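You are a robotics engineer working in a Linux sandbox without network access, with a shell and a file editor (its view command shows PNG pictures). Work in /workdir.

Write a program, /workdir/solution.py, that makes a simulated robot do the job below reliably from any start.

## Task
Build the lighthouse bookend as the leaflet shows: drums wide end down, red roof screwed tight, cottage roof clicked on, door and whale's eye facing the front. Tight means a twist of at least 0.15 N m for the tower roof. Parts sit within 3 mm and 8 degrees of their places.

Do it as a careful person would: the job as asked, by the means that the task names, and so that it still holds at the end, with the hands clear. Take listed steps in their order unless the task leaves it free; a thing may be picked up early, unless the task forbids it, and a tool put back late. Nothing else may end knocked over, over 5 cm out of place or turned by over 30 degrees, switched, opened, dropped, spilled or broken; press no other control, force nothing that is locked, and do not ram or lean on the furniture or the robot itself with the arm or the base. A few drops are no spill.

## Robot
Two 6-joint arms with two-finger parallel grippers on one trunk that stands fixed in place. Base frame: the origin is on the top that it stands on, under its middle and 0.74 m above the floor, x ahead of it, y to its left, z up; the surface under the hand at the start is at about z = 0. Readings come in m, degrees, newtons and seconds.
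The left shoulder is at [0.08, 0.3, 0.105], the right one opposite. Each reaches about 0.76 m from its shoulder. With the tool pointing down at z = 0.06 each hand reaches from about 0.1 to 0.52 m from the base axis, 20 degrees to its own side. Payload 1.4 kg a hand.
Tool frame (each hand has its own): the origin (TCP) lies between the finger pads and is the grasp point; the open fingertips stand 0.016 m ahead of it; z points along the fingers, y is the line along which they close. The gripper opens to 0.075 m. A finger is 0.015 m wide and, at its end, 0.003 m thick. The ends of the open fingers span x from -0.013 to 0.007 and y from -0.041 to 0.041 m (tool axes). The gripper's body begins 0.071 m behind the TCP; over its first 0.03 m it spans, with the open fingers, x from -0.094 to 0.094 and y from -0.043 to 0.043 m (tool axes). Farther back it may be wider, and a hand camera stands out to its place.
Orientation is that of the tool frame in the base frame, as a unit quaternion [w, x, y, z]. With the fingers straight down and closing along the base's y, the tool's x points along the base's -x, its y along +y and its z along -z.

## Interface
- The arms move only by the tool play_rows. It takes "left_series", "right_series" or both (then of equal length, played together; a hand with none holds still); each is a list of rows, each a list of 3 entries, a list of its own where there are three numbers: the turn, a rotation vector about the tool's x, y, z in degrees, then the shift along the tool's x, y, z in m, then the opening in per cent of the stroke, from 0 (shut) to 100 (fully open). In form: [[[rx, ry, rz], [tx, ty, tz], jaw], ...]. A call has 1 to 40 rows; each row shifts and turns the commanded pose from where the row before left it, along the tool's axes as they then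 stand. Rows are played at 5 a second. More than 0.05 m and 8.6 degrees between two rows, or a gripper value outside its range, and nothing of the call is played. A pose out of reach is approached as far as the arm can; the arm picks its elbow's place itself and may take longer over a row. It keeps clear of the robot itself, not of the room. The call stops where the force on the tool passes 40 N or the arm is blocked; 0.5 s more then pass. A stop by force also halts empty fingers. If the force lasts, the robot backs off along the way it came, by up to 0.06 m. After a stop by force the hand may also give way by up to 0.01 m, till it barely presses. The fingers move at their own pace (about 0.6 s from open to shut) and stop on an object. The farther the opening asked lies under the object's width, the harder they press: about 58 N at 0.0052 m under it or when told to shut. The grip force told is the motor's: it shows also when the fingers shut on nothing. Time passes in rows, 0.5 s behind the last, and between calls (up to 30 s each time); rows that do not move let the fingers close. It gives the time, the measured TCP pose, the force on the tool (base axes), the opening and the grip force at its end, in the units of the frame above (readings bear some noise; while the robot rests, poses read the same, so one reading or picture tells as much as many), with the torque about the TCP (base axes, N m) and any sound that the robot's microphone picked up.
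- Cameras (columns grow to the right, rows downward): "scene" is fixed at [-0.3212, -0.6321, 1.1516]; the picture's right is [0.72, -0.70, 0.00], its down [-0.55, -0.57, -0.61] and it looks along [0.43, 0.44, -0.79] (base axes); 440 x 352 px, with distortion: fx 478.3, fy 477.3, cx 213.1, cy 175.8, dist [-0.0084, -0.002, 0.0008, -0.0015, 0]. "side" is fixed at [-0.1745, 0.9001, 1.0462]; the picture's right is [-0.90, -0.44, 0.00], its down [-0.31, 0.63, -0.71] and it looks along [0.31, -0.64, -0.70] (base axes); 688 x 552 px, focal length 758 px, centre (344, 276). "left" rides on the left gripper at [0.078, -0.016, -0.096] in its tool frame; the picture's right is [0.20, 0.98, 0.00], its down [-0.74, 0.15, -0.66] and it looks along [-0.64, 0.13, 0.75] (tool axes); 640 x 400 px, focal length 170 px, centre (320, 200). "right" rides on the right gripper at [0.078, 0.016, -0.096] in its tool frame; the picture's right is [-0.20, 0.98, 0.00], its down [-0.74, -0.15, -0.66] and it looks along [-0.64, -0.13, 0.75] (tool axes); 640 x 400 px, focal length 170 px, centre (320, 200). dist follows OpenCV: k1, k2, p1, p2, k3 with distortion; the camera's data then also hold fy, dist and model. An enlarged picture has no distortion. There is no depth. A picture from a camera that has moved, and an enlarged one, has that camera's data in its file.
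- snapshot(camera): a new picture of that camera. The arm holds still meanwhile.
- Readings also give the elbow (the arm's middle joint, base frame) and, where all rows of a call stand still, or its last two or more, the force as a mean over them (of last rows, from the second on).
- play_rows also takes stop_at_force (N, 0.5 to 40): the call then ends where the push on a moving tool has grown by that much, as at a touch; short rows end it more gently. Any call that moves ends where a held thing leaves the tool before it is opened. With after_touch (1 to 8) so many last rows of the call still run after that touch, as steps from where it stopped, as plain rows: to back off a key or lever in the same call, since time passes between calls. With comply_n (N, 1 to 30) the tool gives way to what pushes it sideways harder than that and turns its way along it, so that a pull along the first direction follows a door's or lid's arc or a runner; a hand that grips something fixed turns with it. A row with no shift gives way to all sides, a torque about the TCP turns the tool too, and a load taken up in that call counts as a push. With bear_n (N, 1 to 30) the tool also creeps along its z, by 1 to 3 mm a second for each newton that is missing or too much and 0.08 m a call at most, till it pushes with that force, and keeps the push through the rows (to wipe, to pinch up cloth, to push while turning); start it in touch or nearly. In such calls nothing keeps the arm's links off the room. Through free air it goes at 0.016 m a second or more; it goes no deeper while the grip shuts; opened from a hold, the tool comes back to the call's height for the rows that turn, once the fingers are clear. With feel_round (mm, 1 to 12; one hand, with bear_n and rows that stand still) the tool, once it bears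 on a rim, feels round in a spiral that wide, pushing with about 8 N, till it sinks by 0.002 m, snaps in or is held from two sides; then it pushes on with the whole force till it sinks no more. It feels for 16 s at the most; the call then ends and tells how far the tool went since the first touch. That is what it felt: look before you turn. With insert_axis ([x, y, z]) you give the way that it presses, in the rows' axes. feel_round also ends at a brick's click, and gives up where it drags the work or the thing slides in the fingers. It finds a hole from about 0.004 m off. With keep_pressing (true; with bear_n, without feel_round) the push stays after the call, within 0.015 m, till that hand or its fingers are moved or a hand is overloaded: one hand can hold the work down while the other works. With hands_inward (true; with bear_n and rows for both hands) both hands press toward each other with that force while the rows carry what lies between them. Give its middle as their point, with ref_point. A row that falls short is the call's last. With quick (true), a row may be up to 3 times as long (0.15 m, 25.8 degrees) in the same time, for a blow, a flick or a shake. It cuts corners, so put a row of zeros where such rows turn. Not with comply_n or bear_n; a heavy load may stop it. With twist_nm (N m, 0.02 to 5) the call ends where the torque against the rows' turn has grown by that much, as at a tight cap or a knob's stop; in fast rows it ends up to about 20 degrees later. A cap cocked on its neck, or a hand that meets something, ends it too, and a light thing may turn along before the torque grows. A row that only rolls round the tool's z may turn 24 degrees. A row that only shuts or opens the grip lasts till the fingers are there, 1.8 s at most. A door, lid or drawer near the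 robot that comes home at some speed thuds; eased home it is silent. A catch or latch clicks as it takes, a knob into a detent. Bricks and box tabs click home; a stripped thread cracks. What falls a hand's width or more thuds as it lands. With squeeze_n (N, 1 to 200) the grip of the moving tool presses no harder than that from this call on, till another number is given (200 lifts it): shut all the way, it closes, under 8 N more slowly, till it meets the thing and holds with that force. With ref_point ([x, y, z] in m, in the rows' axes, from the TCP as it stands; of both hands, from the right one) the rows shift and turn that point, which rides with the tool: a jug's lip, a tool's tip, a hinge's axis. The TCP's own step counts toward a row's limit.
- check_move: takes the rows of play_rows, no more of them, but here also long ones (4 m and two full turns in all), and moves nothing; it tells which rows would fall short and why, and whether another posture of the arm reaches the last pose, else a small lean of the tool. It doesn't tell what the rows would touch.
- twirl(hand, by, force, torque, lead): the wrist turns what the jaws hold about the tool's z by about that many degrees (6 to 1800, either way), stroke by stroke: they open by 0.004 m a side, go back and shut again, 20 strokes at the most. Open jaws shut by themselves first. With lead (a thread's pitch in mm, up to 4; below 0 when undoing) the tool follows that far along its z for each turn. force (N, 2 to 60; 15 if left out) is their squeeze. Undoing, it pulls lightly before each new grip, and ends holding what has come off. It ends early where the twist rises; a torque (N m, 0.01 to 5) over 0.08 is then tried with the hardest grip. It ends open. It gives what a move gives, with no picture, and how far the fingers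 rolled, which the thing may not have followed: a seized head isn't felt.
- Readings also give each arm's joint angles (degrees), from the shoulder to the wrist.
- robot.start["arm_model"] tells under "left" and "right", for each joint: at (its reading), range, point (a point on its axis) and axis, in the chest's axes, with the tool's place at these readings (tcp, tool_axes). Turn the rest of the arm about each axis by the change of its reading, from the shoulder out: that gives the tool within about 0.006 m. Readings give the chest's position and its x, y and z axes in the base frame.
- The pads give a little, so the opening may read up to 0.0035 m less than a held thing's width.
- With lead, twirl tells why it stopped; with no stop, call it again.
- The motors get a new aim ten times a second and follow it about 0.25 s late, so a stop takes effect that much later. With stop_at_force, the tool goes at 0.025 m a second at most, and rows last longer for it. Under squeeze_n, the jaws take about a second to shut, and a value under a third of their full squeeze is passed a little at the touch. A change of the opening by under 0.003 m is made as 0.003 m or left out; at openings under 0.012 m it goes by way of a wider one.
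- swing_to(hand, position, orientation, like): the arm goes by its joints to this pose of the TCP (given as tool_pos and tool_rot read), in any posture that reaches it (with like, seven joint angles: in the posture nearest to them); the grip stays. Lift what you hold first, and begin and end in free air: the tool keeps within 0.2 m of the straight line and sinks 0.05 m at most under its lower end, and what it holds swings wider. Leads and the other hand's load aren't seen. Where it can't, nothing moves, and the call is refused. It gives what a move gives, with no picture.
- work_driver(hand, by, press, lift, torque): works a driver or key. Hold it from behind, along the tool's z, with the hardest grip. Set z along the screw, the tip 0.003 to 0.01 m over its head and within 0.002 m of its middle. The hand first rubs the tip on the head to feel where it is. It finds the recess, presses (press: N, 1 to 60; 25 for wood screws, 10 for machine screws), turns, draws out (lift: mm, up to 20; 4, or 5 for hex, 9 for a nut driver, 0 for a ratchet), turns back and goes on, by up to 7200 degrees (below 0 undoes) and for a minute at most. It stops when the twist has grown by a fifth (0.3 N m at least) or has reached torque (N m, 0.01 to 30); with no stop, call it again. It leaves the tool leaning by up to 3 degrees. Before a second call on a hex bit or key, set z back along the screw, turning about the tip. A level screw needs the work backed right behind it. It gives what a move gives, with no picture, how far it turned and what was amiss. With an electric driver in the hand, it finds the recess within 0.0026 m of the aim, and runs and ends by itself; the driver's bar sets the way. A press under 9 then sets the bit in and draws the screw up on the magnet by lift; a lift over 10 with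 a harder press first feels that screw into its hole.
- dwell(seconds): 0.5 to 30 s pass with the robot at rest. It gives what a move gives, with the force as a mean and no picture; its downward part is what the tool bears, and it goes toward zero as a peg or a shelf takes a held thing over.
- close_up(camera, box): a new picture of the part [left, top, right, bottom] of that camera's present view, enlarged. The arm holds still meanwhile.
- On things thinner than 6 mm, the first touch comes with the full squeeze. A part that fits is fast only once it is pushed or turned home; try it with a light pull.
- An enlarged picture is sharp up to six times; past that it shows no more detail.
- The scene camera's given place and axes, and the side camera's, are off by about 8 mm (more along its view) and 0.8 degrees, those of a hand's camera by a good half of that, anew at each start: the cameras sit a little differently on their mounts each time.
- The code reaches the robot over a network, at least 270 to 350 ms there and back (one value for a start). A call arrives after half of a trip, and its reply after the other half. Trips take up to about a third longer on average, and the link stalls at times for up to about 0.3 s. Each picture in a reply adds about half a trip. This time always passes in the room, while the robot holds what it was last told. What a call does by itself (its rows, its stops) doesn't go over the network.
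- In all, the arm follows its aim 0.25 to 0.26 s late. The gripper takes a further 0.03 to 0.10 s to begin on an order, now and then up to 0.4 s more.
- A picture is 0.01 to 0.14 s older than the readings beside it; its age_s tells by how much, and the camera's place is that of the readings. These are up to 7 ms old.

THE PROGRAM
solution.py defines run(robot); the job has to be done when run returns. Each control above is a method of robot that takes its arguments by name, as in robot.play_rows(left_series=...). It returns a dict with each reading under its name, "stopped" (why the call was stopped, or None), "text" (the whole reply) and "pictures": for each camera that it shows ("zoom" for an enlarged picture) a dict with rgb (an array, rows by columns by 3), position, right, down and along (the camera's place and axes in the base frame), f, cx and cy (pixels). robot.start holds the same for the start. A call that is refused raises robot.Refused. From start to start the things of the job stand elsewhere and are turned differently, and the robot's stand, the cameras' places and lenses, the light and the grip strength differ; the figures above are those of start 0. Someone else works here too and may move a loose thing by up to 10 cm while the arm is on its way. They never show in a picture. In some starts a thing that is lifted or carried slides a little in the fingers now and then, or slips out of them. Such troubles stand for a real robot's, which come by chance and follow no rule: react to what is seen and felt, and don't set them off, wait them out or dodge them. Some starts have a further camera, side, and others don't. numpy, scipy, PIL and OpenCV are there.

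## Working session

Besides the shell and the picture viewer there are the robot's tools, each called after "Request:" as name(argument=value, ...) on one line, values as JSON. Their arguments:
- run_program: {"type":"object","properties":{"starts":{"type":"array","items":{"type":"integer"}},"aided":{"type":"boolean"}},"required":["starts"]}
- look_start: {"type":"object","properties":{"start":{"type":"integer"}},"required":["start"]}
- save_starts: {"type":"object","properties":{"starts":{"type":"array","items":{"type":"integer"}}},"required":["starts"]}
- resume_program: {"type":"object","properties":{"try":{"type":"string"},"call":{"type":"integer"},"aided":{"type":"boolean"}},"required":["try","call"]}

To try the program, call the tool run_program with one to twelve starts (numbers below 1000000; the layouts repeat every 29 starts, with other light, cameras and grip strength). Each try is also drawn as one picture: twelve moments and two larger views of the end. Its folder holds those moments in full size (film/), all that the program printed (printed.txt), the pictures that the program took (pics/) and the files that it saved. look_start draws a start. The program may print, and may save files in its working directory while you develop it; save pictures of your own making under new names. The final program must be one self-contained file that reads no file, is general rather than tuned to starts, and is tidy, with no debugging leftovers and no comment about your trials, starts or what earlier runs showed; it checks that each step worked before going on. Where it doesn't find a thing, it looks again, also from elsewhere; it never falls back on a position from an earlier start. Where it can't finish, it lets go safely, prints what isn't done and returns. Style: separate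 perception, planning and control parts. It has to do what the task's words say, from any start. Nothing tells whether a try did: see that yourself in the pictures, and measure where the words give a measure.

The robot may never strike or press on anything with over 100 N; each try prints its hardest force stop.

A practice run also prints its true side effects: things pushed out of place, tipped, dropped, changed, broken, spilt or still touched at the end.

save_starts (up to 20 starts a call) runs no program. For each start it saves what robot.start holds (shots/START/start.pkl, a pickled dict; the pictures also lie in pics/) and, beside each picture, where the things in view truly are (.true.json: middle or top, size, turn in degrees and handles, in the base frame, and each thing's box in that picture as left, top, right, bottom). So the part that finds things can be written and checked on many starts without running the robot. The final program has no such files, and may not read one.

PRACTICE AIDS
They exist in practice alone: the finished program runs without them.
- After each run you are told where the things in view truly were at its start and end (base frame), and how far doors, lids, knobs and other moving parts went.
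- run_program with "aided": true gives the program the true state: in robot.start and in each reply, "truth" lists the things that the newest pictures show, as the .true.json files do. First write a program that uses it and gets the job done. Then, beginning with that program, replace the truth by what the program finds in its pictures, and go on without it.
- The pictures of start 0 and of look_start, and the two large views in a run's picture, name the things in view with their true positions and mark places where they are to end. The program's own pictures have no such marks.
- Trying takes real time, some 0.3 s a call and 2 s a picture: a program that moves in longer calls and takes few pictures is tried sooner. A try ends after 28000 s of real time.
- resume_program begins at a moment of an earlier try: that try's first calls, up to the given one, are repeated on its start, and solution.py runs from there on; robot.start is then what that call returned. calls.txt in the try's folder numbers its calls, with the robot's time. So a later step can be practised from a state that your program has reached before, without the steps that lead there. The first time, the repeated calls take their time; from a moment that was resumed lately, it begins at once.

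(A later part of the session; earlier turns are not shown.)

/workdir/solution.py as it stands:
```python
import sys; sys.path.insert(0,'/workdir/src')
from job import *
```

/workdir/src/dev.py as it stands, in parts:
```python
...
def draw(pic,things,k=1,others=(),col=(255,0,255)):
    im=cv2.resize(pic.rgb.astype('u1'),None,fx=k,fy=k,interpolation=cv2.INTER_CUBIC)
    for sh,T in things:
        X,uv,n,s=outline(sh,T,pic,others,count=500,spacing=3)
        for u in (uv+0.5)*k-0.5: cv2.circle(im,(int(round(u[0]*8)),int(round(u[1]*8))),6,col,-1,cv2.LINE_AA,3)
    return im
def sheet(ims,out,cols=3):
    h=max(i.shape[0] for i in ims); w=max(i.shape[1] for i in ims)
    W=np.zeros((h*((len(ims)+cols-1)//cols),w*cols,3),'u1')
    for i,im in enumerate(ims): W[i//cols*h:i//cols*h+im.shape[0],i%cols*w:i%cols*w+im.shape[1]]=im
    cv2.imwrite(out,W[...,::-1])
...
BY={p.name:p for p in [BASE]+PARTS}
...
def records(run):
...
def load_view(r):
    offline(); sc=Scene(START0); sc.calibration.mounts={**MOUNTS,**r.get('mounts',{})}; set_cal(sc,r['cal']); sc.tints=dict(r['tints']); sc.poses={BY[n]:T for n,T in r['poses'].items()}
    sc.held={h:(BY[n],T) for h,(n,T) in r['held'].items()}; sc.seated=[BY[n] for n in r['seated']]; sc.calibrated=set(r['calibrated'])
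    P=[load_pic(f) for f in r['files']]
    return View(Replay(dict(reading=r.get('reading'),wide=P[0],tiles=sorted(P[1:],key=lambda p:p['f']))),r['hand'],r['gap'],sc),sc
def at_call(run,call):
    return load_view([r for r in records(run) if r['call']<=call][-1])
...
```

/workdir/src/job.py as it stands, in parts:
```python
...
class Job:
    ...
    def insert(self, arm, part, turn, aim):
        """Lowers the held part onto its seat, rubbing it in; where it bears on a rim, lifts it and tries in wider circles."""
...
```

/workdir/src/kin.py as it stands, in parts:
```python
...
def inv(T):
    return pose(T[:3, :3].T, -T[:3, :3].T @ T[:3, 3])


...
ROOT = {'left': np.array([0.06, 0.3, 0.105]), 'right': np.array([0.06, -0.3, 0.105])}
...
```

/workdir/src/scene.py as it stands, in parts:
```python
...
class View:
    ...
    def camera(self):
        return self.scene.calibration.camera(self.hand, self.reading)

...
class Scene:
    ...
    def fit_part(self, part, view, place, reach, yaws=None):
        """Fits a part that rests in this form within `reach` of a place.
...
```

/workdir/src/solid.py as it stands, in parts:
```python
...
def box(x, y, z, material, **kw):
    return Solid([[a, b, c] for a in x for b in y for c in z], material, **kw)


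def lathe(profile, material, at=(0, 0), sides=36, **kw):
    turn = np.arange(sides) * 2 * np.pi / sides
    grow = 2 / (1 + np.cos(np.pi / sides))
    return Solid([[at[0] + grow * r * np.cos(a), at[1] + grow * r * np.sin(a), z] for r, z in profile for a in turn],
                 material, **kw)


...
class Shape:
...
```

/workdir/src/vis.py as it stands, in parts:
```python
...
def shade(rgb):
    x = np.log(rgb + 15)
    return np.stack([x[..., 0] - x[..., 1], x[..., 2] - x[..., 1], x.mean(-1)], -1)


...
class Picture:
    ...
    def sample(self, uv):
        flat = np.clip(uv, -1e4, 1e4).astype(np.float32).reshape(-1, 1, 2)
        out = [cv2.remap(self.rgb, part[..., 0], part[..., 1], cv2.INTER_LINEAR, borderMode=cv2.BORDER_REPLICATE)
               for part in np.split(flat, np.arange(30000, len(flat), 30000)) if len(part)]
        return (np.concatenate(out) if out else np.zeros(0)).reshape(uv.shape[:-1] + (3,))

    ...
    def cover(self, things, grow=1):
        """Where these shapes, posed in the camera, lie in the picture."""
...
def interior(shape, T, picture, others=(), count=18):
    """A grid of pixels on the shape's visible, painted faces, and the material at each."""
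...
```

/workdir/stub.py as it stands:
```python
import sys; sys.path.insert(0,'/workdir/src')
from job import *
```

Request:
run_program(starts=[1161,2007,2092,2087,2018,2021,2099,2064], aided=true)

```text
start 1161: the program ran to its end; ended at 1545 s after 1007 calls; force stops 0; side effects: none; picture: runs/064_start1161/film.png
truly, at the start (base frame, m): bookend base middle [0.202, -0.072, 0.083], turned 157.0 degrees; rock disc middle [0.479, -0.075, 0.007], turned -76.0 degrees; large red drum middle [0.348, 0.325, 0.018], turned -100.0 degrees; large white drum middle [0.334, 0.241, 0.018], turned -100.0 degrees; small red drum middle [0.319, 0.157, 0.016], turned -100.0 degrees; small white drum middle [0.259, 0.34, 0.016], turned -100.0 degrees; gallery disc middle [0.245, 0.256, 0.012], turned -100.0 degrees; lantern drum middle [0.415, 0.183, 0.016], turned -100.0 degrees; toy cottage middle [0.211, -0.341, 0.023], turned -107.0 degrees; toy whale middle [0.245, -0.404, 0.025], turned 13.0 degrees; tower roof middle [0.424, 0.284, 0.022], turned 66.0 degrees; cottage roof middle [0.355, -0.327, 0.017], turned -128.0 degrees; tower tray middle [0.334, 0.241, 0.006], turned -100.0 degrees; island tray middle [0.315, -0.38, 0.01], turned -81.0 degrees; lighthouse bookend leaflet middle [0.631, -0.058, 0.133], turned -90.0 degrees
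truly, at the end (base frame, m): bookend base middle [0.203, -0.073, 0.083], turned 157.0 degrees; rock disc middle [0.216, -0.098, 0.031], turned -68.0 degrees; large red drum middle [0.216, -0.098, 0.05], turned -178.0 degrees; large white drum middle [0.216, -0.098, 0.074], turned -123.0 degrees; small red drum middle [0.216, -0.098, 0.096], turned -108.0 degrees; small white drum middle [0.216, -0.098, 0.116], turned 148.0 degrees; gallery disc middle [0.216, -0.098, 0.131], turned 160.0 degrees; lantern drum middle [0.216, -0.098, 0.147], turned -169.0 degrees; toy cottage middle [0.132, -0.071, 0.041], turned 157.0 degrees; toy whale middle [0.179, -0.021, 0.031], turned 157.0 degrees; tower roof middle [0.216, -0.098, 0.172], turned -8.0 degrees; cottage roof middle [0.132, -0.071, 0.061], turned 157.0 degrees; island tray middle [0.315, -0.38, 0.01], turned -81.0 degrees; tower tray middle [0.333, 0.241, 0.006], turned -100.0 degrees
Setback: the arm did not get through
Setback: the cottage roof has slipped from the fingers
The bookend is built.

start 2007: the program ran to its end; ended at 1406 s after 920 calls; force stops 0; side effects: none; picture: runs/064_start2007/film.png
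truly, at the start (base frame, m): bookend base middle [0.361, -0.056, 0.083], turned -178.0 degrees; rock disc middle [0.278, 0.054, 0.007], turned 89.0 degrees; large red drum middle [0.348, 0.307, 0.018], turned -138.0 degrees; large white drum middle [0.357, 0.215, 0.018], turned -99.0 degrees; small red drum middle [0.339, 0.137, 0.016], turned -157.0 degrees; small white drum middle [0.252, 0.313, 0.016], turned -120.0 degrees; gallery disc middle [0.317, 0.451, 0.006], turned 17.0 degrees; lantern drum middle [0.445, 0.187, 0.016], turned -90.0 degrees; toy cottage middle [0.225, -0.298, 0.023], turned -91.0 degrees; toy whale middle [0.231, -0.363, 0.025], turned -127.0 degrees; tower roof middle [0.445, 0.273, 0.022], turned -90.0 degrees; cottage roof middle [0.333, -0.279, 0.017], turned 172.0 degrees; tower tray middle [0.355, 0.23, 0.006], turned -90.0 degrees; island tray middle [0.304, -0.36, 0.01], turned -91.0 degrees; lighthouse bookend leaflet middle [0.624, -0.05, 0.133], turned -90.0 degrees
truly, at the end (base frame, m): bookend base middle [0.36, -0.056, 0.083], turned -178.0 degrees; rock disc middle [0.383, -0.073, 0.031], turned 46.0 degrees; large red drum middle [0.383, -0.073, 0.05], turned -151.0 degrees; large white drum middle [0.383, -0.073, 0.074], turned -112.0 degrees; small red drum middle [0.383, -0.073, 0.096], turned -81.0 degrees; small white drum middle [0.383, -0.074, 0.116], turned -119.0 degrees; gallery disc middle [0.383, -0.073, 0.131], turned -56.0 degrees; lantern drum middle [0.383, -0.073, 0.147], turned -75.0 degrees; toy cottage middle [0.295, -0.084, 0.041], turned -178.0 degrees; toy whale middle [0.317, -0.019, 0.031], turned -178.0 degrees; tower roof middle [0.383, -0.073, 0.172], turned -115.0 degrees; cottage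 roof middle [0.295, -0.084, 0.061], turned -178.0 degrees; island tray middle [0.304, -0.36, 0.01], turned -91.0 degrees; tower tray middle [0.355, 0.23, 0.006], turned -90.0 degrees
Setback: the gallery disc cannot be reached
The bookend is built.

start 2092: the program ran to its end; ended at 1316 s after 874 calls; force stops 0; side effects: none; picture: runs/064_start2092/film.png
truly, at the start (base frame, m): bookend base middle [0.261, -0.023, 0.083], turned 178.0 degrees; rock disc middle [0.443, 0.002, 0.007], turned 5.0 degrees; large red drum middle [0.355, 0.315, 0.018], turned -90.0 degrees; large white drum middle [0.355, 0.23, 0.018], turned -90.0 degrees; small red drum middle [0.355, 0.145, 0.016], turned -90.0 degrees; small white drum middle [0.265, 0.315, 0.016], turned -90.0 degrees; gallery disc middle [0.147, 0.193, 0.006], turned 91.0 degrees; lantern drum middle [0.445, 0.187, 0.016], turned -90.0 degrees; toy cottage middle [0.22, -0.21, 0.023], turned 162.0 degrees; toy whale middle [0.222, -0.319, 0.027], turned -86.0 degrees; tower roof middle [0.445, 0.273, 0.022], turned -90.0 degrees; cottage roof middle [0.331, -0.204, 0.017], turned 130.0 degrees; tower tray middle [0.355, 0.23, 0.006], turned -90.0 degrees; island tray middle [0.298, -0.256, 0.01], turned -86.0 degrees; lighthouse bookend leaflet middle [0.629, -0.04, 0.133], turned -90.0 degrees
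truly, at the end (base frame, m): bookend base middle [0.261, -0.023, 0.083], turned 179.0 degrees; rock disc middle [0.283, -0.041, 0.031], turned -146.0 degrees; large red drum middle [0.283, -0.041, 0.05], turned -135.0 degrees; large white drum middle [0.283, -0.041, 0.074], turned -106.0 degrees; small red drum middle [0.283, -0.041, 0.096], turned -152.0 degrees; small white drum middle [0.283, -0.041, 0.116], turned 179.0 degrees; gallery disc middle [0.283, -0.041, 0.131], turned 2.0 degrees; lantern drum middle [0.283, -0.041, 0.147], turned -136.0 degrees; toy cottage middle [0.194, -0.047, 0.041], turned 178.0 degrees; toy whale middle [0.22, 0.016, 0.031], turned 179.0 degrees; tower roof middle [0.283, -0.041, 0.172], turned -146.0 degrees; cottage roof middle [0.194, -0.047, 0.061], turned 179.0 degrees; island tray middle [0.298, -0.256, 0.01], turned -86.0 degrees; tower tray middle [0.355, 0.23, 0.006], turned -90.0 degrees
The bookend is built.

start 2087: the program ran to its end; ended at 1180 s after 850 calls; force stops 0; side effects: none; picture: runs/064_start2087/film.png
truly, at the start (base frame, m): bookend base middle [0.283, 0.175, 0.083], turned 12.0 degrees; rock disc middle [0.458, 0.158, 0.007], turned 94.0 degrees; large red drum middle [0.312, 0.524, 0.018], turned -83.0 degrees; large white drum middle [0.323, 0.44, 0.018], turned -83.0 degrees; small red drum middle [0.346, 0.361, 0.016], turned 138.0 degrees; small white drum middle [0.222, 0.512, 0.016], turned -83.0 degrees; gallery disc middle [0.271, 0.359, 0.012], turned -32.0 degrees; lantern drum middle [0.398, 0.42, 0.016], turned -67.0 degrees; toy cottage middle [0.208, -0.008, 0.023], turned -99.0 degrees; toy whale middle [0.189, -0.124, 0.027], turned -99.0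 degrees; tower roof middle [0.391, 0.486, 0.022], turned 125.0 degrees; cottage roof middle [0.284, -0.007, 0.017], turned -41.0 degrees; tower tray middle [0.323, 0.44, 0.006], turned -83.0 degrees; lighthouse bookend leaflet middle [0.624, 0.176, 0.133], turned -90.0 degrees; island tray middle [0.277, -0.08, 0.01], turned -99.0 degrees
truly, at the end (base frame, m): bookend base middle [0.283, 0.175, 0.083], turned 12.0 degrees; rock disc middle [0.258, 0.188, 0.031], turned 17.0 degrees; large red drum middle [0.258, 0.188, 0.05], turned -159.0 degrees; large white drum middle [0.258, 0.188, 0.074], turned -144.0 degrees; small red drum middle [0.258, 0.188, 0.096], turned 110.0 degrees; small white drum middle [0.258, 0.188, 0.116], turned -142.0 degrees; gallery disc middle [0.258, 0.188, 0.131], turned -106.0 degrees; lantern drum middle [0.258, 0.188, 0.147], turned -110.0 degrees; toy cottage middle [0.342, 0.215, 0.041], turned 12.0 degrees; toy whale middle [0.332, 0.147, 0.031], turned 12.0 degrees; tower roof middle [0.258, 0.188, 0.172], turned 48.0 degrees; cottage roof middle [0.342, 0.215, 0.061], turned -168.0 degrees; tower tray middle [0.323, 0.44, 0.006], turned -83.0 degrees; island tray middle [0.277, -0.08, 0.01], turned -99.0 degrees
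The bookend is built.

start 2018: the program ran to its end; ended at 1258 s after 853 calls; force stops 0; side effects: none; picture: runs/064_start2018/film.png
truly, at the start (base frame, m): bookend base middle [0.323, -0.163, 0.083], turned -86.0 degrees; rock disc middle [0.439, -0.189, 0.007], turned 85.0 degrees; large red drum middle [0.313, 0.268, 0.018], turned -91.0 degrees; large white drum middle [0.311, 0.183, 0.018], turned -91.0 degrees; small red drum middle [0.299, 0.109, 0.016], turned -63.0 degrees; small white drum middle [0.223, 0.27, 0.016], turned -91.0 degrees; gallery disc middle [0.163, -0.116, 0.006], turned -13.0 degrees; lantern drum middle [0.386, 0.133, 0.016], turned 9.0 degrees; toy cottage middle [0.247, -0.388, 0.023], turned 175.0 degrees; toy whale middle [0.223, -0.437, 0.025], turned 135.0 degrees; tower roof middle [0.402, 0.207, 0.022], turned 89.0 degrees; cottage roof middle [0.359, -0.427, 0.017], turned -105.0 degrees; tower tray middle [0.311, 0.183, 0.006], turned -91.0 degrees; island tray middle [0.314, -0.477, 0.01], turned -105.0 degrees; lighthouse bookend leaflet middle [0.587, -0.056, 0.133], turned -90.0 degrees
truly, at the end (base frame, m): bookend base middle [0.271, -0.08, 0.083], turned -85.0 degrees; rock disc middle [0.287, -0.057, 0.031], turned 105.0 degrees; large red drum middle [0.287, -0.057, 0.05], turned -159.0 degrees; large white drum middle [0.287, -0.057, 0.074], turned -90.0 degrees; small red drum middle [0.287, -0.057, 0.096], turned -53.0 degrees; small white drum middle [0.287, -0.057, 0.116], turned -57.0 degrees; gallery disc middle [0.287, -0.057, 0.131], turned 14.0 degrees; lantern drum middle [0.287, -0.057, 0.147], turned 28.0 degrees; toy cottage middle [0.303, -0.143,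 0.041], turned -85.0 degrees; toy whale middle [0.237, -0.126, 0.031], turned -85.0 degrees; tower roof middle [0.287, -0.057, 0.172], turned 43.0 degrees; cottage roof middle [0.303, -0.143, 0.061], turned 94.0 degrees; island tray middle [0.314, -0.477, 0.01], turned -105.0 degrees; tower tray middle [0.311, 0.183, 0.006], turned -91.0 degrees
The bookend is built.

start 2021: the program ran to its end; ended at 1102 s after 780 calls; force stops 0; side effects: none; picture: runs/064_start2021/film.png
truly, at the start (base frame, m): bookend base middle [0.363, 0.266, 0.083], turned -91.0 degrees; rock disc middle [0.483, 0.252, 0.007], turned -178.0 degrees; large red drum middle [0.258, 0.651, 0.018], turned -84.0 degrees; large white drum middle [0.267, 0.567, 0.018], turned -84.0 degrees; small red drum middle [0.276, 0.482, 0.016], turned -84.0 degrees; small white drum middle [0.168, 0.642, 0.016], turned -84.0 degrees; gallery disc middle [0.2, 0.214, 0.006], turned 152.0 degrees; lantern drum middle [0.361, 0.534, 0.016], turned -84.0 degrees; toy cottage middle [0.269, 0.077, 0.023], turned 123.0 degrees; toy whale middle [0.257, -0.061, 0.027], turned -94.0 degrees; tower roof middle [0.367, 0.614, 0.022], turned -35.0 degrees; cottage roof middle [0.376, 0.048, 0.017], turned -94.0 degrees; lighthouse bookend leaflet middle [0.624, 0.25, 0.133], turned -90.0 degrees; island tray middle [0.342, -0.01, 0.01], turned -94.0 degrees; tower tray middle [0.267, 0.567, 0.006], turned -84.0 degrees
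truly, at the end (base frame, m): bookend base middle [0.293, 0.265, 0.083], turned -88.0 degrees; rock disc middle [0.31, 0.288, 0.031], turned 149.0 degrees; large red drum middle [0.311, 0.288, 0.05], turned -142.0 degrees; large white drum middle [0.31, 0.288, 0.074], turned -174.0 degrees; small red drum middle [0.31, 0.288, 0.096], turned -108.0 degrees; small white drum middle [0.31, 0.288, 0.116], turned -106.0 degrees; gallery disc middle [0.31, 0.288, 0.131], turned 140.0 degrees; lantern drum middle [0.31, 0.288, 0.147], turned -130.0 degrees; toy cottage middle [0.321, 0.201, 0.041], turned -88.0 degrees; toy whale middle [0.256, 0.222, 0.031], turned -88.0 degrees; tower roof middle [0.31, 0.288, 0.172], turned -81.0 degrees; cottage roof middle [0.321, 0.201, 0.061], turned -88.0 degrees; tower tray middle [0.267, 0.567, 0.006], turned -84.0 degrees
The bookend is built.

start 2099: the program ran to its end; ended at 1444 s after 917 calls; force stops 0; side effects: none; picture: runs/064_start2099/film.png
truly, at the start (base frame, m): bookend base middle [0.248, 0.124, 0.083], turned -161.0 degrees; rock disc middle [0.172, 0.305, 0.007], turned -40.0 degrees; large red drum middle [0.288, 0.544, 0.018], turned -94.0 degrees; large white drum middle [0.281, 0.459, 0.018], turned -94.0 degrees; small red drum middle [0.275, 0.375, 0.016], turned -94.0 degrees; small white drum middle [0.218, 0.566, 0.016], turned -5.0 degrees; gallery disc middle [0.104, 0.502, 0.006], turned -6.0 degrees; lantern drum middle [0.368, 0.41, 0.016], turned -94.0 degrees; toy cottage middle [0.231, -0.076, 0.023], turned -93.0 degrees; toy whale middle [0.249, -0.133, 0.025], turned 26.0 degrees; tower roof middle [0.374, 0.496, 0.022], turned -94.0 degrees; cottage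 roof middle [0.359, -0.104, 0.017], turned -114.0 degrees; lighthouse bookend leaflet middle [0.611, 0.259, 0.133], turned -88.0 degrees; island tray middle [0.307, -0.141, 0.01], turned -93.0 degrees; tower tray middle [0.281, 0.459, 0.006], turned -94.0 degrees
truly, at the end (base frame, m): bookend base middle [0.248, 0.124, 0.083], turned -161.0 degrees; rock disc middle [0.275, 0.114, 0.031], turned 158.0 degrees; large red drum middle [0.275, 0.114, 0.05], turned -166.0 degrees; large white drum middle [0.275, 0.114, 0.074], turned -110.0 degrees; small red drum middle [0.275, 0.114, 0.096], turned -116.0 degrees; small white drum middle [0.275, 0.114, 0.116], turned -121.0 degrees; gallery disc middle [0.275, 0.114, 0.131], turned -48.0 degrees; lantern drum middle [0.275, 0.114, 0.147], turned 174.0 degrees; toy cottage middle [0.194, 0.078, 0.041], turned -161.0 degrees; toy whale middle [0.196, 0.146, 0.031], turned -161.0 degrees; tower roof middle [0.275, 0.114, 0.172], turned 133.0 degrees; cottage roof middle [0.194, 0.078, 0.061], turned -161.0 degrees; tower tray middle [0.281, 0.459, 0.006], turned -94.0 degrees; island tray middle [0.307, -0.141, 0.01], turned -93.0 degrees
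Setback: no hand gets over the rock disc
Setback: the fingers do not get beside the rock disc
The bookend is built.

start 2064: the program ran to its end; ended at 1372 s after 906 calls; force stops 0; side effects: none; picture: runs/064_start2064/film.png
truly, at the start (base frame, m): bookend base middle [0.255, 0.0, 0.083], turned 10.0 degrees; rock disc middle [0.289, -0.136, 0.007], turned 12.0 degrees; large red drum middle [0.338, 0.345, 0.018], turned -86.0 degrees; large white drum middle [0.344, 0.26, 0.018], turned -86.0 degrees; small red drum middle [0.359, 0.185, 0.016], turned -68.0 degrees; small white drum middle [0.248, 0.338, 0.016], turned -86.0 degrees; gallery disc middle [0.617, 0.184, 0.006], turned -170.0 degrees; lantern drum middle [0.437, 0.223, 0.016], turned -86.0 degrees; toy cottage middle [0.204, -0.254, 0.023], turned -22.0 degrees; toy whale middle [0.206, -0.384, 0.027], turned -89.0 degrees; tower roof middle [0.431, 0.309, 0.022], turned -86.0 degrees; cottage roof middle [0.318, -0.239, 0.017], turned -134.0 degrees; tower tray middle [0.344, 0.26, 0.006], turned -86.0 degrees; island tray middle [0.285, -0.325, 0.01], turned -89.0 degrees; lighthouse bookend leaflet middle [0.624, -0.097, 0.133], turned -89.0 degrees
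truly, at the end (base frame, m): bookend base middle [0.256, 0.0, 0.083], turned 10.0 degrees; rock disc middle [0.231, 0.014, 0.031], turned 19.0 degrees; large red drum middle [0.231, 0.014, 0.05], turned -171.0 degrees; large white drum middle [0.231, 0.014, 0.074], turned -122.0 degrees; small red drum middle [0.23, 0.014, 0.096], turned -103.0 degrees; small white drum middle [0.231, 0.015, 0.116], turned 164.0 degrees; gallery disc middle [0.231, 0.014, 0.131], turned 140.0 degrees; lantern drum middle [0.231, 0.015, 0.147], turned -137.0 degrees; toy cottage middle [0.316, 0.037, 0.041], turned 9.0 degrees; toy whale middle [0.304, -0.03, 0.031], turned 10.0 degrees; tower roof middle [0.231, 0.014, 0.172], turned -163.0 degrees; cottage roof middle [0.316, 0.037, 0.061], turned 9.0 degrees; island tray middle [0.285, -0.325, 0.01], turned -89.0 degrees; tower tray middle [0.344, 0.26, 0.006], turned -86.0 degrees
The bookend is built.
```

```bash
cd /workdir
python build.py && cp solution.py tmp/solution_064.py; N=12 ./sm 064; W=170 ./lg 064_start2007 | grep -i "gallery\|found" | head -30
```

```text
2454 lines; longest 126
== 064_start1161 picks 15 aims 69 strokes 14 end 1005 1529.0
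 260  374.0   HEARD thud
 260  374.0    stop stopped in row 6 (right hand): the held thing left the tool; the commanded pose is now the measured one []
 260  374.0 SETBACK the arm did not get through
 261  375.3 LOST cottage roof 0.00 true [0.309, -0.307, 0.017] -140.0
 262  376.9 HUNT cottage roof [ 0.28 -0.3   0.  ]
 340  484.3    stop stopped in row 7 (left hand): the held thing left the tool; the commanded pose is now the measured one []
 340  484.3 SETBACK the cottage roof has slipped from the fingers
 342  487.3 LOST cottage roof 0.00 true [0.277, 0.048, 0.011] -115.0
 343  488.8 HUNT cottage roof [0.26 0.05 0.  ]
== 064_start2007 picks 12 aims 73 strokes 14 end  918 1393.9
 563  852.5 HUNT gallery disc [0.06 0.31 0.  ]
 574  865.0 SETBACK the gallery disc cannot be reached
 574  865.0 HUNT gallery disc [ 0.08 -0.31  0.  ]
== 064_start2018 picks 12 aims 67 strokes 12 end  851 1249.7
== 064_start2021 picks 11 aims 58 strokes 12 end  778 1093.0
== 064_start2064 picks 12 aims 80 strokes 16 end  904 1357.4
== 064_start2087 picks 13 aims 64 strokes 14 end  848 1174.7
== 064_start2092 picks 14 aims 61 strokes 12 end  872 1306.4
== 064_start2099 picks 26 aims 61 strokes 11 end  915 1430.3
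 378  569.4 SETBACK no hand gets over the rock disc
 393  616.9 SETBACK the fingers do not get beside the rock disc
 112 130.0 found [0.8 0.48 0.68 0.67 0.64 0.46 0.62 0.55 0.52 0.54 0.69] 0
 552 844.1 PICK gallery disc 0 left 35 8 0.25
 557 852.5 look gallery disc 0 0.38 True [1.9 2.8 -0.0 deg | -14.3 5.3 -5.1 mm] true [0.317, 0.451, 0.006] 17.0
 559 852.5 forms gallery disc 0.35 [0.57 0.51]
 561 852.5 forms gallery disc 0.34 [0.57 0.54]
 563 852.5 forms gallery disc 0.17 [0.38 0.14]
 563 852.5 HUNT gallery disc [0.06 0.31 0. ]
 569 865.0 forms gallery disc 0.60 [0.59 0.62]
 571 865.0 forms gallery disc 0.43 [0.56 0.49]
 573 865.0 forms gallery disc 0.65 [0.57 0.53]
 574 865.0 near gallery disc 0.03 0.05 [-0.0 -0.5 -0.0 deg | -0.5 -0.1 0.4 mm]
 574 865.0 SEAT gallery disc 0.86 0.01 [-0.0 -0.5 -0.0 deg | -0.5 -0.1 0.4 mm] true [0.317, 0.451, 0.006] 17.0
 574 865.0 CLEAR gallery disc [ 0.08 -0.31 0. ] None true [0.317, 0.451, 0.006] 17.0
 574 865.0 SETBACK the gallery disc cannot be reached
 574 865.0 HUNT gallery disc [ 0.08 -0.31 0. ]
 580 877.9 forms gallery disc 0.56 [0.55 0.55]
 582 877.9 forms gallery disc 0.73 [0.47 0.54]
 584 877.9 forms gallery disc 0.66 [0.47 0.53]
 585 877.9 near gallery disc 0.05 0.07 [0.4 0.2 0.0 deg | -0.3 -0.2 0.1 mm]
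 585 877.9 SEAT gallery disc 0.87 0.02 [0.4 0.2 0.0 deg | -0.3 -0.2 0.1 mm] true [0.317, 0.451, 0.006] 17.0
 591 889.0 forms gallery disc 0.46 [0.48 0.45]
 593 889.0 forms gallery disc 0.39 [0.55 0.51]
 595 889.0 forms gallery disc 0.44 [0.36 0.49]
 596 889.0 near gallery disc 0.00 0.04 [-0.2 -0.4 -0.0 deg | 0.1 0.0 -0.3 mm]
 596 889.0 SEAT gallery disc 0.75 0.00 [-0.2 -0.4 -0.0 deg | 0.1 0.0 -0.3 mm] true [0.317, 0.451, 0.006] 17.0
 603 900.0 forms gallery disc 0.38 [0.76 0.59]
 604 900.0 near gallery disc 0.01 0.02 [-0.5 -0.3 -0.0 deg | -0.8 0.3 1.7 mm]
 604 900.0 SEAT gallery disc 0.79 0.00 [-0.5 -0.3 -0.0 deg | -0.8 0.3 1.7 mm] true [0.317, 0.451, 0.006] 17.0
 604 900.0 PICK gallery disc 0 left 35 2 0.17
 611 909.2 forms gallery disc 0.17 [0.72 0.39]
```

```bash
cd /workdir && W=190 ./lg 064_start2099 | awk '/PICK rock/{f=1} f{print} /PUT/{if(f)exit}' | head -70
```

```text
 359 508.4 PICK rock disc 0 left 15 7 4.54
 362 523.2 check left hand would fall short: row 15, 16, 17 (row 15: the arm would meet the robot's body; short by 0.026 m and 0.0 degrees; no clear posture reaches th
 362 523.2 PICK rock disc 0 left 25 18 4.76
 363 523.2 check left hand would fall short: row 28, 29, 30 (row 28: the arm would meet the robot's body; short by 0.016 m and 0.0 degrees; no clear posture reaches th
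 363 523.2 PICK rock disc 0 left 15 18 4.99
 364 523.2 check left hand would fall short: row 28, 29, 30 (row 28: the arm would meet the robot's body; short by 0.02 m and 0.0 degrees; no clear posture reaches the
 364 523.2 PICK rock disc 0 left 5 7 5.05
 365 523.2 check left hand would fall short: row 13, 14, 15, 16 (row 13: the arm would meet the robot's body; short by 0.004 m and 0.0 degrees; no clear posture reache
 365 523.2 PICK rock disc 0 left 20 6 5.06
 366 523.2 check left hand would fall short: row 15, 16, 17 (row 15: the arm would meet the robot's body; short by 0.025 m and 0.0 degrees; no clear posture reaches th
 366 523.2 PICK rock disc 0 left -10 19 5.63
 367 523.2 check left hand would fall short: row 25, 26, 27 (row 25: the arm would meet the robot's body; short by 0.005 m and 0.0 degrees; another posture of the arm 
 367 523.2 PICK rock disc 0 left -20 5 5.72
 375 569.4 look rock disc 0 0.82 True [0.1 0.2 -0.0 deg | -5.2 2.0 -4.2 mm] true [0.172, 0.305, 0.007] -40.0
 375 569.4 PICK rock disc 0 left 5 17 5.36
 376 569.4 check left hand would fall short: row 18, 19, 20 (row 18: the arm would meet the robot's body; short by 0.024 m and 2.0 degrees; no clear posture reaches th
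 376 569.4 PICK rock disc 0 left -20 19 8.26
 377 569.4 check left hand would fall short: row 31, 32, 33, 34 (row 31: the arm would meet the robot's body; short by 0.006 m and 1.0 degrees; no clear posture reache
 377 569.4 PICK rock disc 0 left -20 5 8.26
 378 569.4 check left hand would fall short: row 12, 13, 14, 15 (row 12: the arm would meet the robot's body; short by 0.006 m and 1.0 degrees; another posture of the 
 378 569.4 SETBACK no hand gets over the rock disc
 379 593.7 PICK rock disc 0 left -20 3 8.60
 387 609.2 look rock disc 0 0.81 True [-0.2 0.5 -0.0 deg | -0.1 0.5 0.3 mm] true [0.172, 0.305, 0.007] -40.0
 391 612.9 look rock disc 0 0.93 True [-0.1 0.7 0.0 deg | -0.0 -0.1 0.2 mm] true [0.172, 0.305, 0.007] -40.0
 393 616.9 at part 9.92 [0.2 -0.5 -0.0 deg | 2.8 0.1 -9.5 mm] [ 1.4 1. 10.8]
 393 616.9 SETBACK the fingers do not get beside the rock disc
 394 619.7 PICK rock disc 0 left -10 4 9.85
 402 635.2 look rock disc 0 0.84 True [0.2 0.5 -0.0 deg | 0.4 0.4 -0.7 mm] true [0.172, 0.305, 0.007] -40.0
 406 638.9 look rock disc 0 0.90 True [0.1 0.6 -0.0 deg | 0.2 -0.1 0.2 mm] true [0.172, 0.305, 0.007] -40.0
 411 646.6 at part 2.74 [-0.1 -0.2 -0.2 deg | 0.3 -0.8 -2.6 mm] [ 1.7 0.3 10.6]
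 412 648.5 gripped 53.20 28.90 [-0.0 0.2 -0.1 deg | 1.8 -0.2 1.6 mm]
 415 651.1 near rock disc 0.92 0.93 [0.3 0.7 0.0 deg | 0.2 0.2 -0.5 mm]
 419 656.5 near rock disc 0.94 0.93 [-0.0 -0.1 0.0 deg | 0.0 0.0 -0.1 mm]
 426 667.4 set down [0.2 -0.1 0.0 deg | 0.5 0.7 1.9 mm]
 430 670.9 look rock disc 0 0.91 True [-0.1 1.3 0.0 deg | -0.6 -0.2 0.5 mm] true [0.132, 0.675, 0.007] -85.0
 430 670.9 PICK rock disc 0 left 20 5 0.02
 435 677.6 look rock disc 0 0.95 True [0.4 0.8 0.0 deg | 0.5 1.5 0.0 mm] true [0.132, 0.675, 0.007] -85.0
 439 681.0 look rock disc 0 0.95 True [0.5 1.1 -0.0 deg | 0.5 -0.2 -0.5 mm] true [0.132, 0.675, 0.007] -85.0
 443 687.7 at part 0.69 [-0.1 -0.2 0.2 deg | -0.4 -0.3 -0.5 mm] [ 0.6 -0.4 -0.3]
 444 689.5 gripped 54.30 28.90 [-0.0 -0.3 0.2 deg | 0.6 -1.4 0.7 mm]
 447 691.8 near rock disc 0.99 0.91 [0.5 1.1 0.0 deg | 1.3 -0.1 0.1 mm]
 447 691.8 PUT 0.01
```

```bash
cd /workdir && cp stub.py solution.py; cat > /tmp/a.py <<'EOF'
import sys; sys.path.insert(0,'src')
from dev import *
ims=[]; G=BY['gallery disc']
for run,call in (('064_start2007',557),('056_start114',573),('056_start114',587)):
    v,sc=at_call(run,call); P=sc.poses[G]
    f=sc.fit_part(G,v,P[:3,3],0.035)
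    pic=v.last; uv,m=interior(G.shape,f.T,pic); sh=shade(pic.sample(uv))-pic.tint
    print(run,P[:3,3],(v.camera@f.T)[:3,3],'q %.2f found %.2f colour %.2f'%(f.quality,f.found,f.colour),pic.tint,np.percentile(sh,[15,50,85],axis=0).ravel())
    ims+=[draw(v.wide,[(G.shape,f.T)]),draw(pic,[(G.shape,f.T)])]
sheet(ims,'/tmp/m.png',2)
EOF
python /tmp/a.py
```

```text
064_start2007 [0.33 0.45 0.  ] [ 0.31  0.46 -0.  ] q 0.45 found 0.60 colour 0.52 [ 0.02 -0.17  0.  ] [-0.07 -0.25  3.66 -0.05  0.26  4.65  0.    0.28  4.85]
056_start114 [0.15 0.71 0.  ] [0.14 0.71 0.  ] q 0.49 found 0.69 colour 0.50 [ 0.14 -0.37  0.  ] [-0.06 -0.25  3.71 -0.05  0.27  4.68  0.01  0.28  4.85]
056_start114 [0.15 0.71 0.  ] [0.15 0.71 0.  ] q 0.64 found 0.75 colour 0.60 [ 0.14 -0.37  0.  ] [-0.06 -0.26  3.63 -0.05  0.27  4.56  0.01  0.28  4.72]
```

View /tmp/m.png

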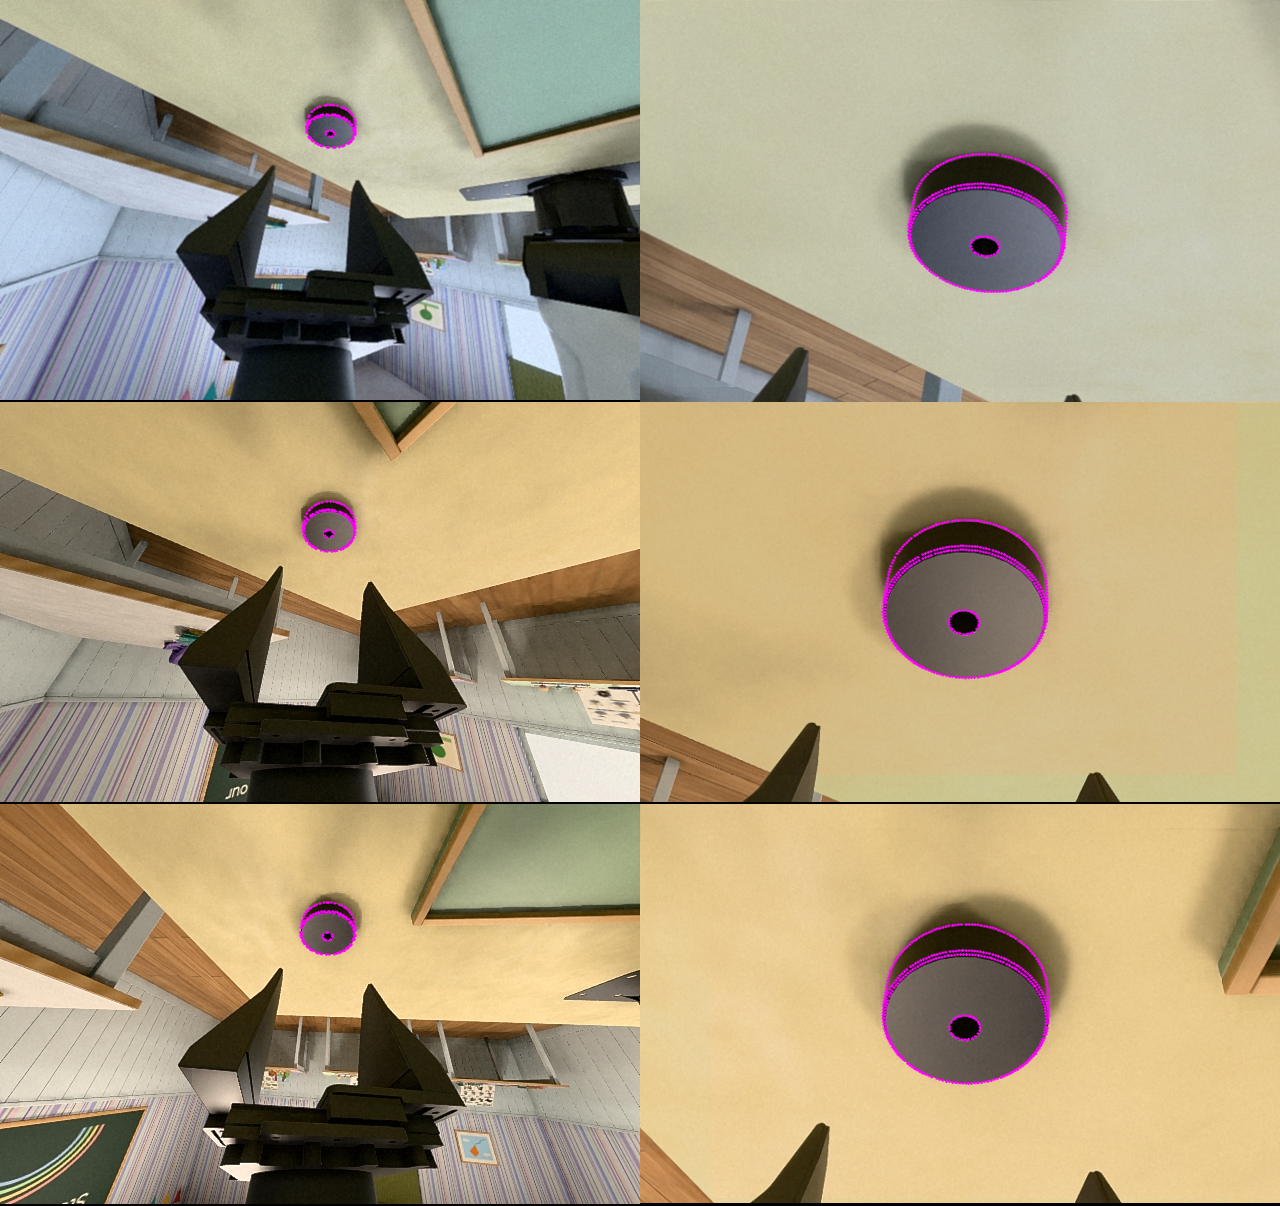

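```bash
cd /workdir && sed -n 1,104p src/solid.py; cat > /tmp/a.py <<'EOF'
import sys; sys.path.insert(0,'src')
from dev import *
S=Shape([lathe([(0.055,0),(0.055,0.09),(0.025,0.3)],'plain',sides=12)]+[s for root in ROOT.values() for s in (lathe([(0.06,0),(0.06,0.15)],'plain',root[:2],12),box(root[0]+np.array([-0.04,0.04]),root[1]+np.array([-0.1,0.1]),(0,0.02),'plain'))])
ims=[]
for r in [records('064_start2007')[k] for k in (0,1,3,5,6,8)]:
    v,sc=load_view(r); c=v.wide.cover([(S,inv(v.camera))]); im=v.wide.rgb.astype('u1').copy()
    cv2.drawContours(im,cv2.findContours(c.astype('u1'),cv2.RETR_LIST,cv2.CHAIN_APPROX_NONE)[0],-1,(255,0,255),1); ims.append(im)
sheet(ims,'/tmp/m.png',2)
EOF
python /tmp/a.py
```

```text
from kin import *
import cv2
from copy import copy
from functools import lru_cache
from scipy.spatial import ConvexHull

MATERIALS = ['any', 'table', 'tray', 'wood', 'sea', 'red', 'white', 'grey', 'black', 'yellow', 'teal', 'navy', 'green',
             'plain']
MAT = {name: i for i, name in enumerate(MATERIALS)}


class Solid:
    """A convex body: its bounding planes and the edges between them."""

    def __init__(self, points, material, decal=None, edges=True):
        points = np.asarray(points, float)
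        hull = ConvexHull(points)
        self.material = MAT[material]
        self.points = points[hull.vertices]
        self.centre = (self.points.min(0) + self.points.max(0)) / 2
        self.radius = np.linalg.norm(self.points - self.centre, axis=1).max()
        faces = hull.equations
        self.planes = faces[np.unique(np.round(faces, 5) + 0.0, axis=0, return_index=True)[1]]
        rows = []
        for i, (corners, beside) in enumerate(zip(hull.simplices, hull.neighbors)):
            for k, j in enumerate(beside):
                flatness = faces[i, :3] @ faces[j, :3]
                if j < i or flatness > 0.99999 or not edges:
                    continue
                first, second = faces[i, :3], faces[j, :3]
                if decal is not None:
                    first = second = max(first, second, key=lambda normal: abs(normal @ decal))
                    if abs(first @ decal) < 0.99:
                        continue
                a, b = np.delete(corners, k)
                rows.append([*points[a], *points[b], *first, *second, flatness < 0.85])
        self.edges = np.array(rows).reshape(-1, 13)

    def placed(self, T):
        twin, R, E = copy(self), T[:3, :3], self.edges
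        twin.points, twin.centre, twin.planes = apply(T, self.points), apply(T, self.centre), self.planes @ inv(T)
        twin.edges = np.hstack([apply(T, E[:, :3]), apply(T, E[:, 3:6]), E[:, 6:9] @ R.T, E[:, 9:12] @ R.T, E[:, 12:]])
        return twin

    def hit(self, eye, rays):
        """Distance along each ray at which it enters the body (inf for a miss), and the face met."""
        depth, face = np.full(len(rays), np.inf), np.zeros((len(rays), 3))
        to = self.centre - eye
        near = np.flatnonzero(to @ to - (rays @ to) ** 2 < self.radius ** 2)
        if len(near):
            slope = rays[near] @ self.planes[:, :3].T
            slope[np.abs(slope) < 1e-12] = 1e-12
            t = -(self.planes[:, :3] @ eye + self.planes[:, 3]) / slope
            entries = np.where(slope < 0, t, -np.inf)
            enter, leave = entries.max(1), np.where(slope > 0, t, np.inf).min(1)
            met = (enter < leave) & (enter > 0)
            depth[near[met]] = enter[met]
            face[near[met]] = self.planes[entries.argmax(1)[met], :3]
        return depth, face


def box(x, y, z, material, **kw):
    return Solid([[a, b, c] for a in x for b in y for c in z], material, **kw)


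def lathe(profile, material, at=(0, 0), sides=36, **kw):
    turn = np.arange(sides) * 2 * np.pi / sides
    grow = 2 / (1 + np.cos(np.pi / sides))
    return Solid([[at[0] + grow * r * np.cos(a), at[1] + grow * r * np.sin(a), z] for r, z in profile for a in turn],
                 material, **kw)


def slab(outline, axis, span, material, **kw):
    """A flat outline drawn out along one axis."""
    return Solid([np.insert(np.array(p, float), axis, s) for p in outline for s in span], material, **kw)


class Shape:
    def __init__(self, solids):
        self.solids = solids
        self.edges = np.vstack([s.edges for s in solids])
        self.owner = np.concatenate([np.full(len(s.edges), i) for i, s in enumerate(solids)])
        self.points = np.vstack([s.points for s in solids])

    def cast(self, T, rays, skip=None):
        """Depth, material and face normal met by the camera's rays; T is the shape's pose in the camera."""
        eye, local = inv(T)[:3, 3], rays @ T[:3, :3]
        depth, material, face = np.full(len(rays), np.inf), np.zeros(len(rays), int), np.zeros((len(rays), 3))
        for i, solid in enumerate(self.solids):
            d, n = solid.hit(eye, local)
            if skip is not None:
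                d[skip == i] = np.inf
            nearer = d < depth
            depth[nearer], material[nearer], face[nearer] = d[nearer], solid.material, n[nearer]
        return depth, material, face


def cast_all(things, rays):
    depth, material = np.full(len(rays), np.inf), np.zeros(len(rays), int)
    for shape, T in things:
        d, m, _ = shape.cast(T, rays)
        material[d < depth] = m[d < depth]
        depth = np.minimum(depth, d)
    return depth, material
```

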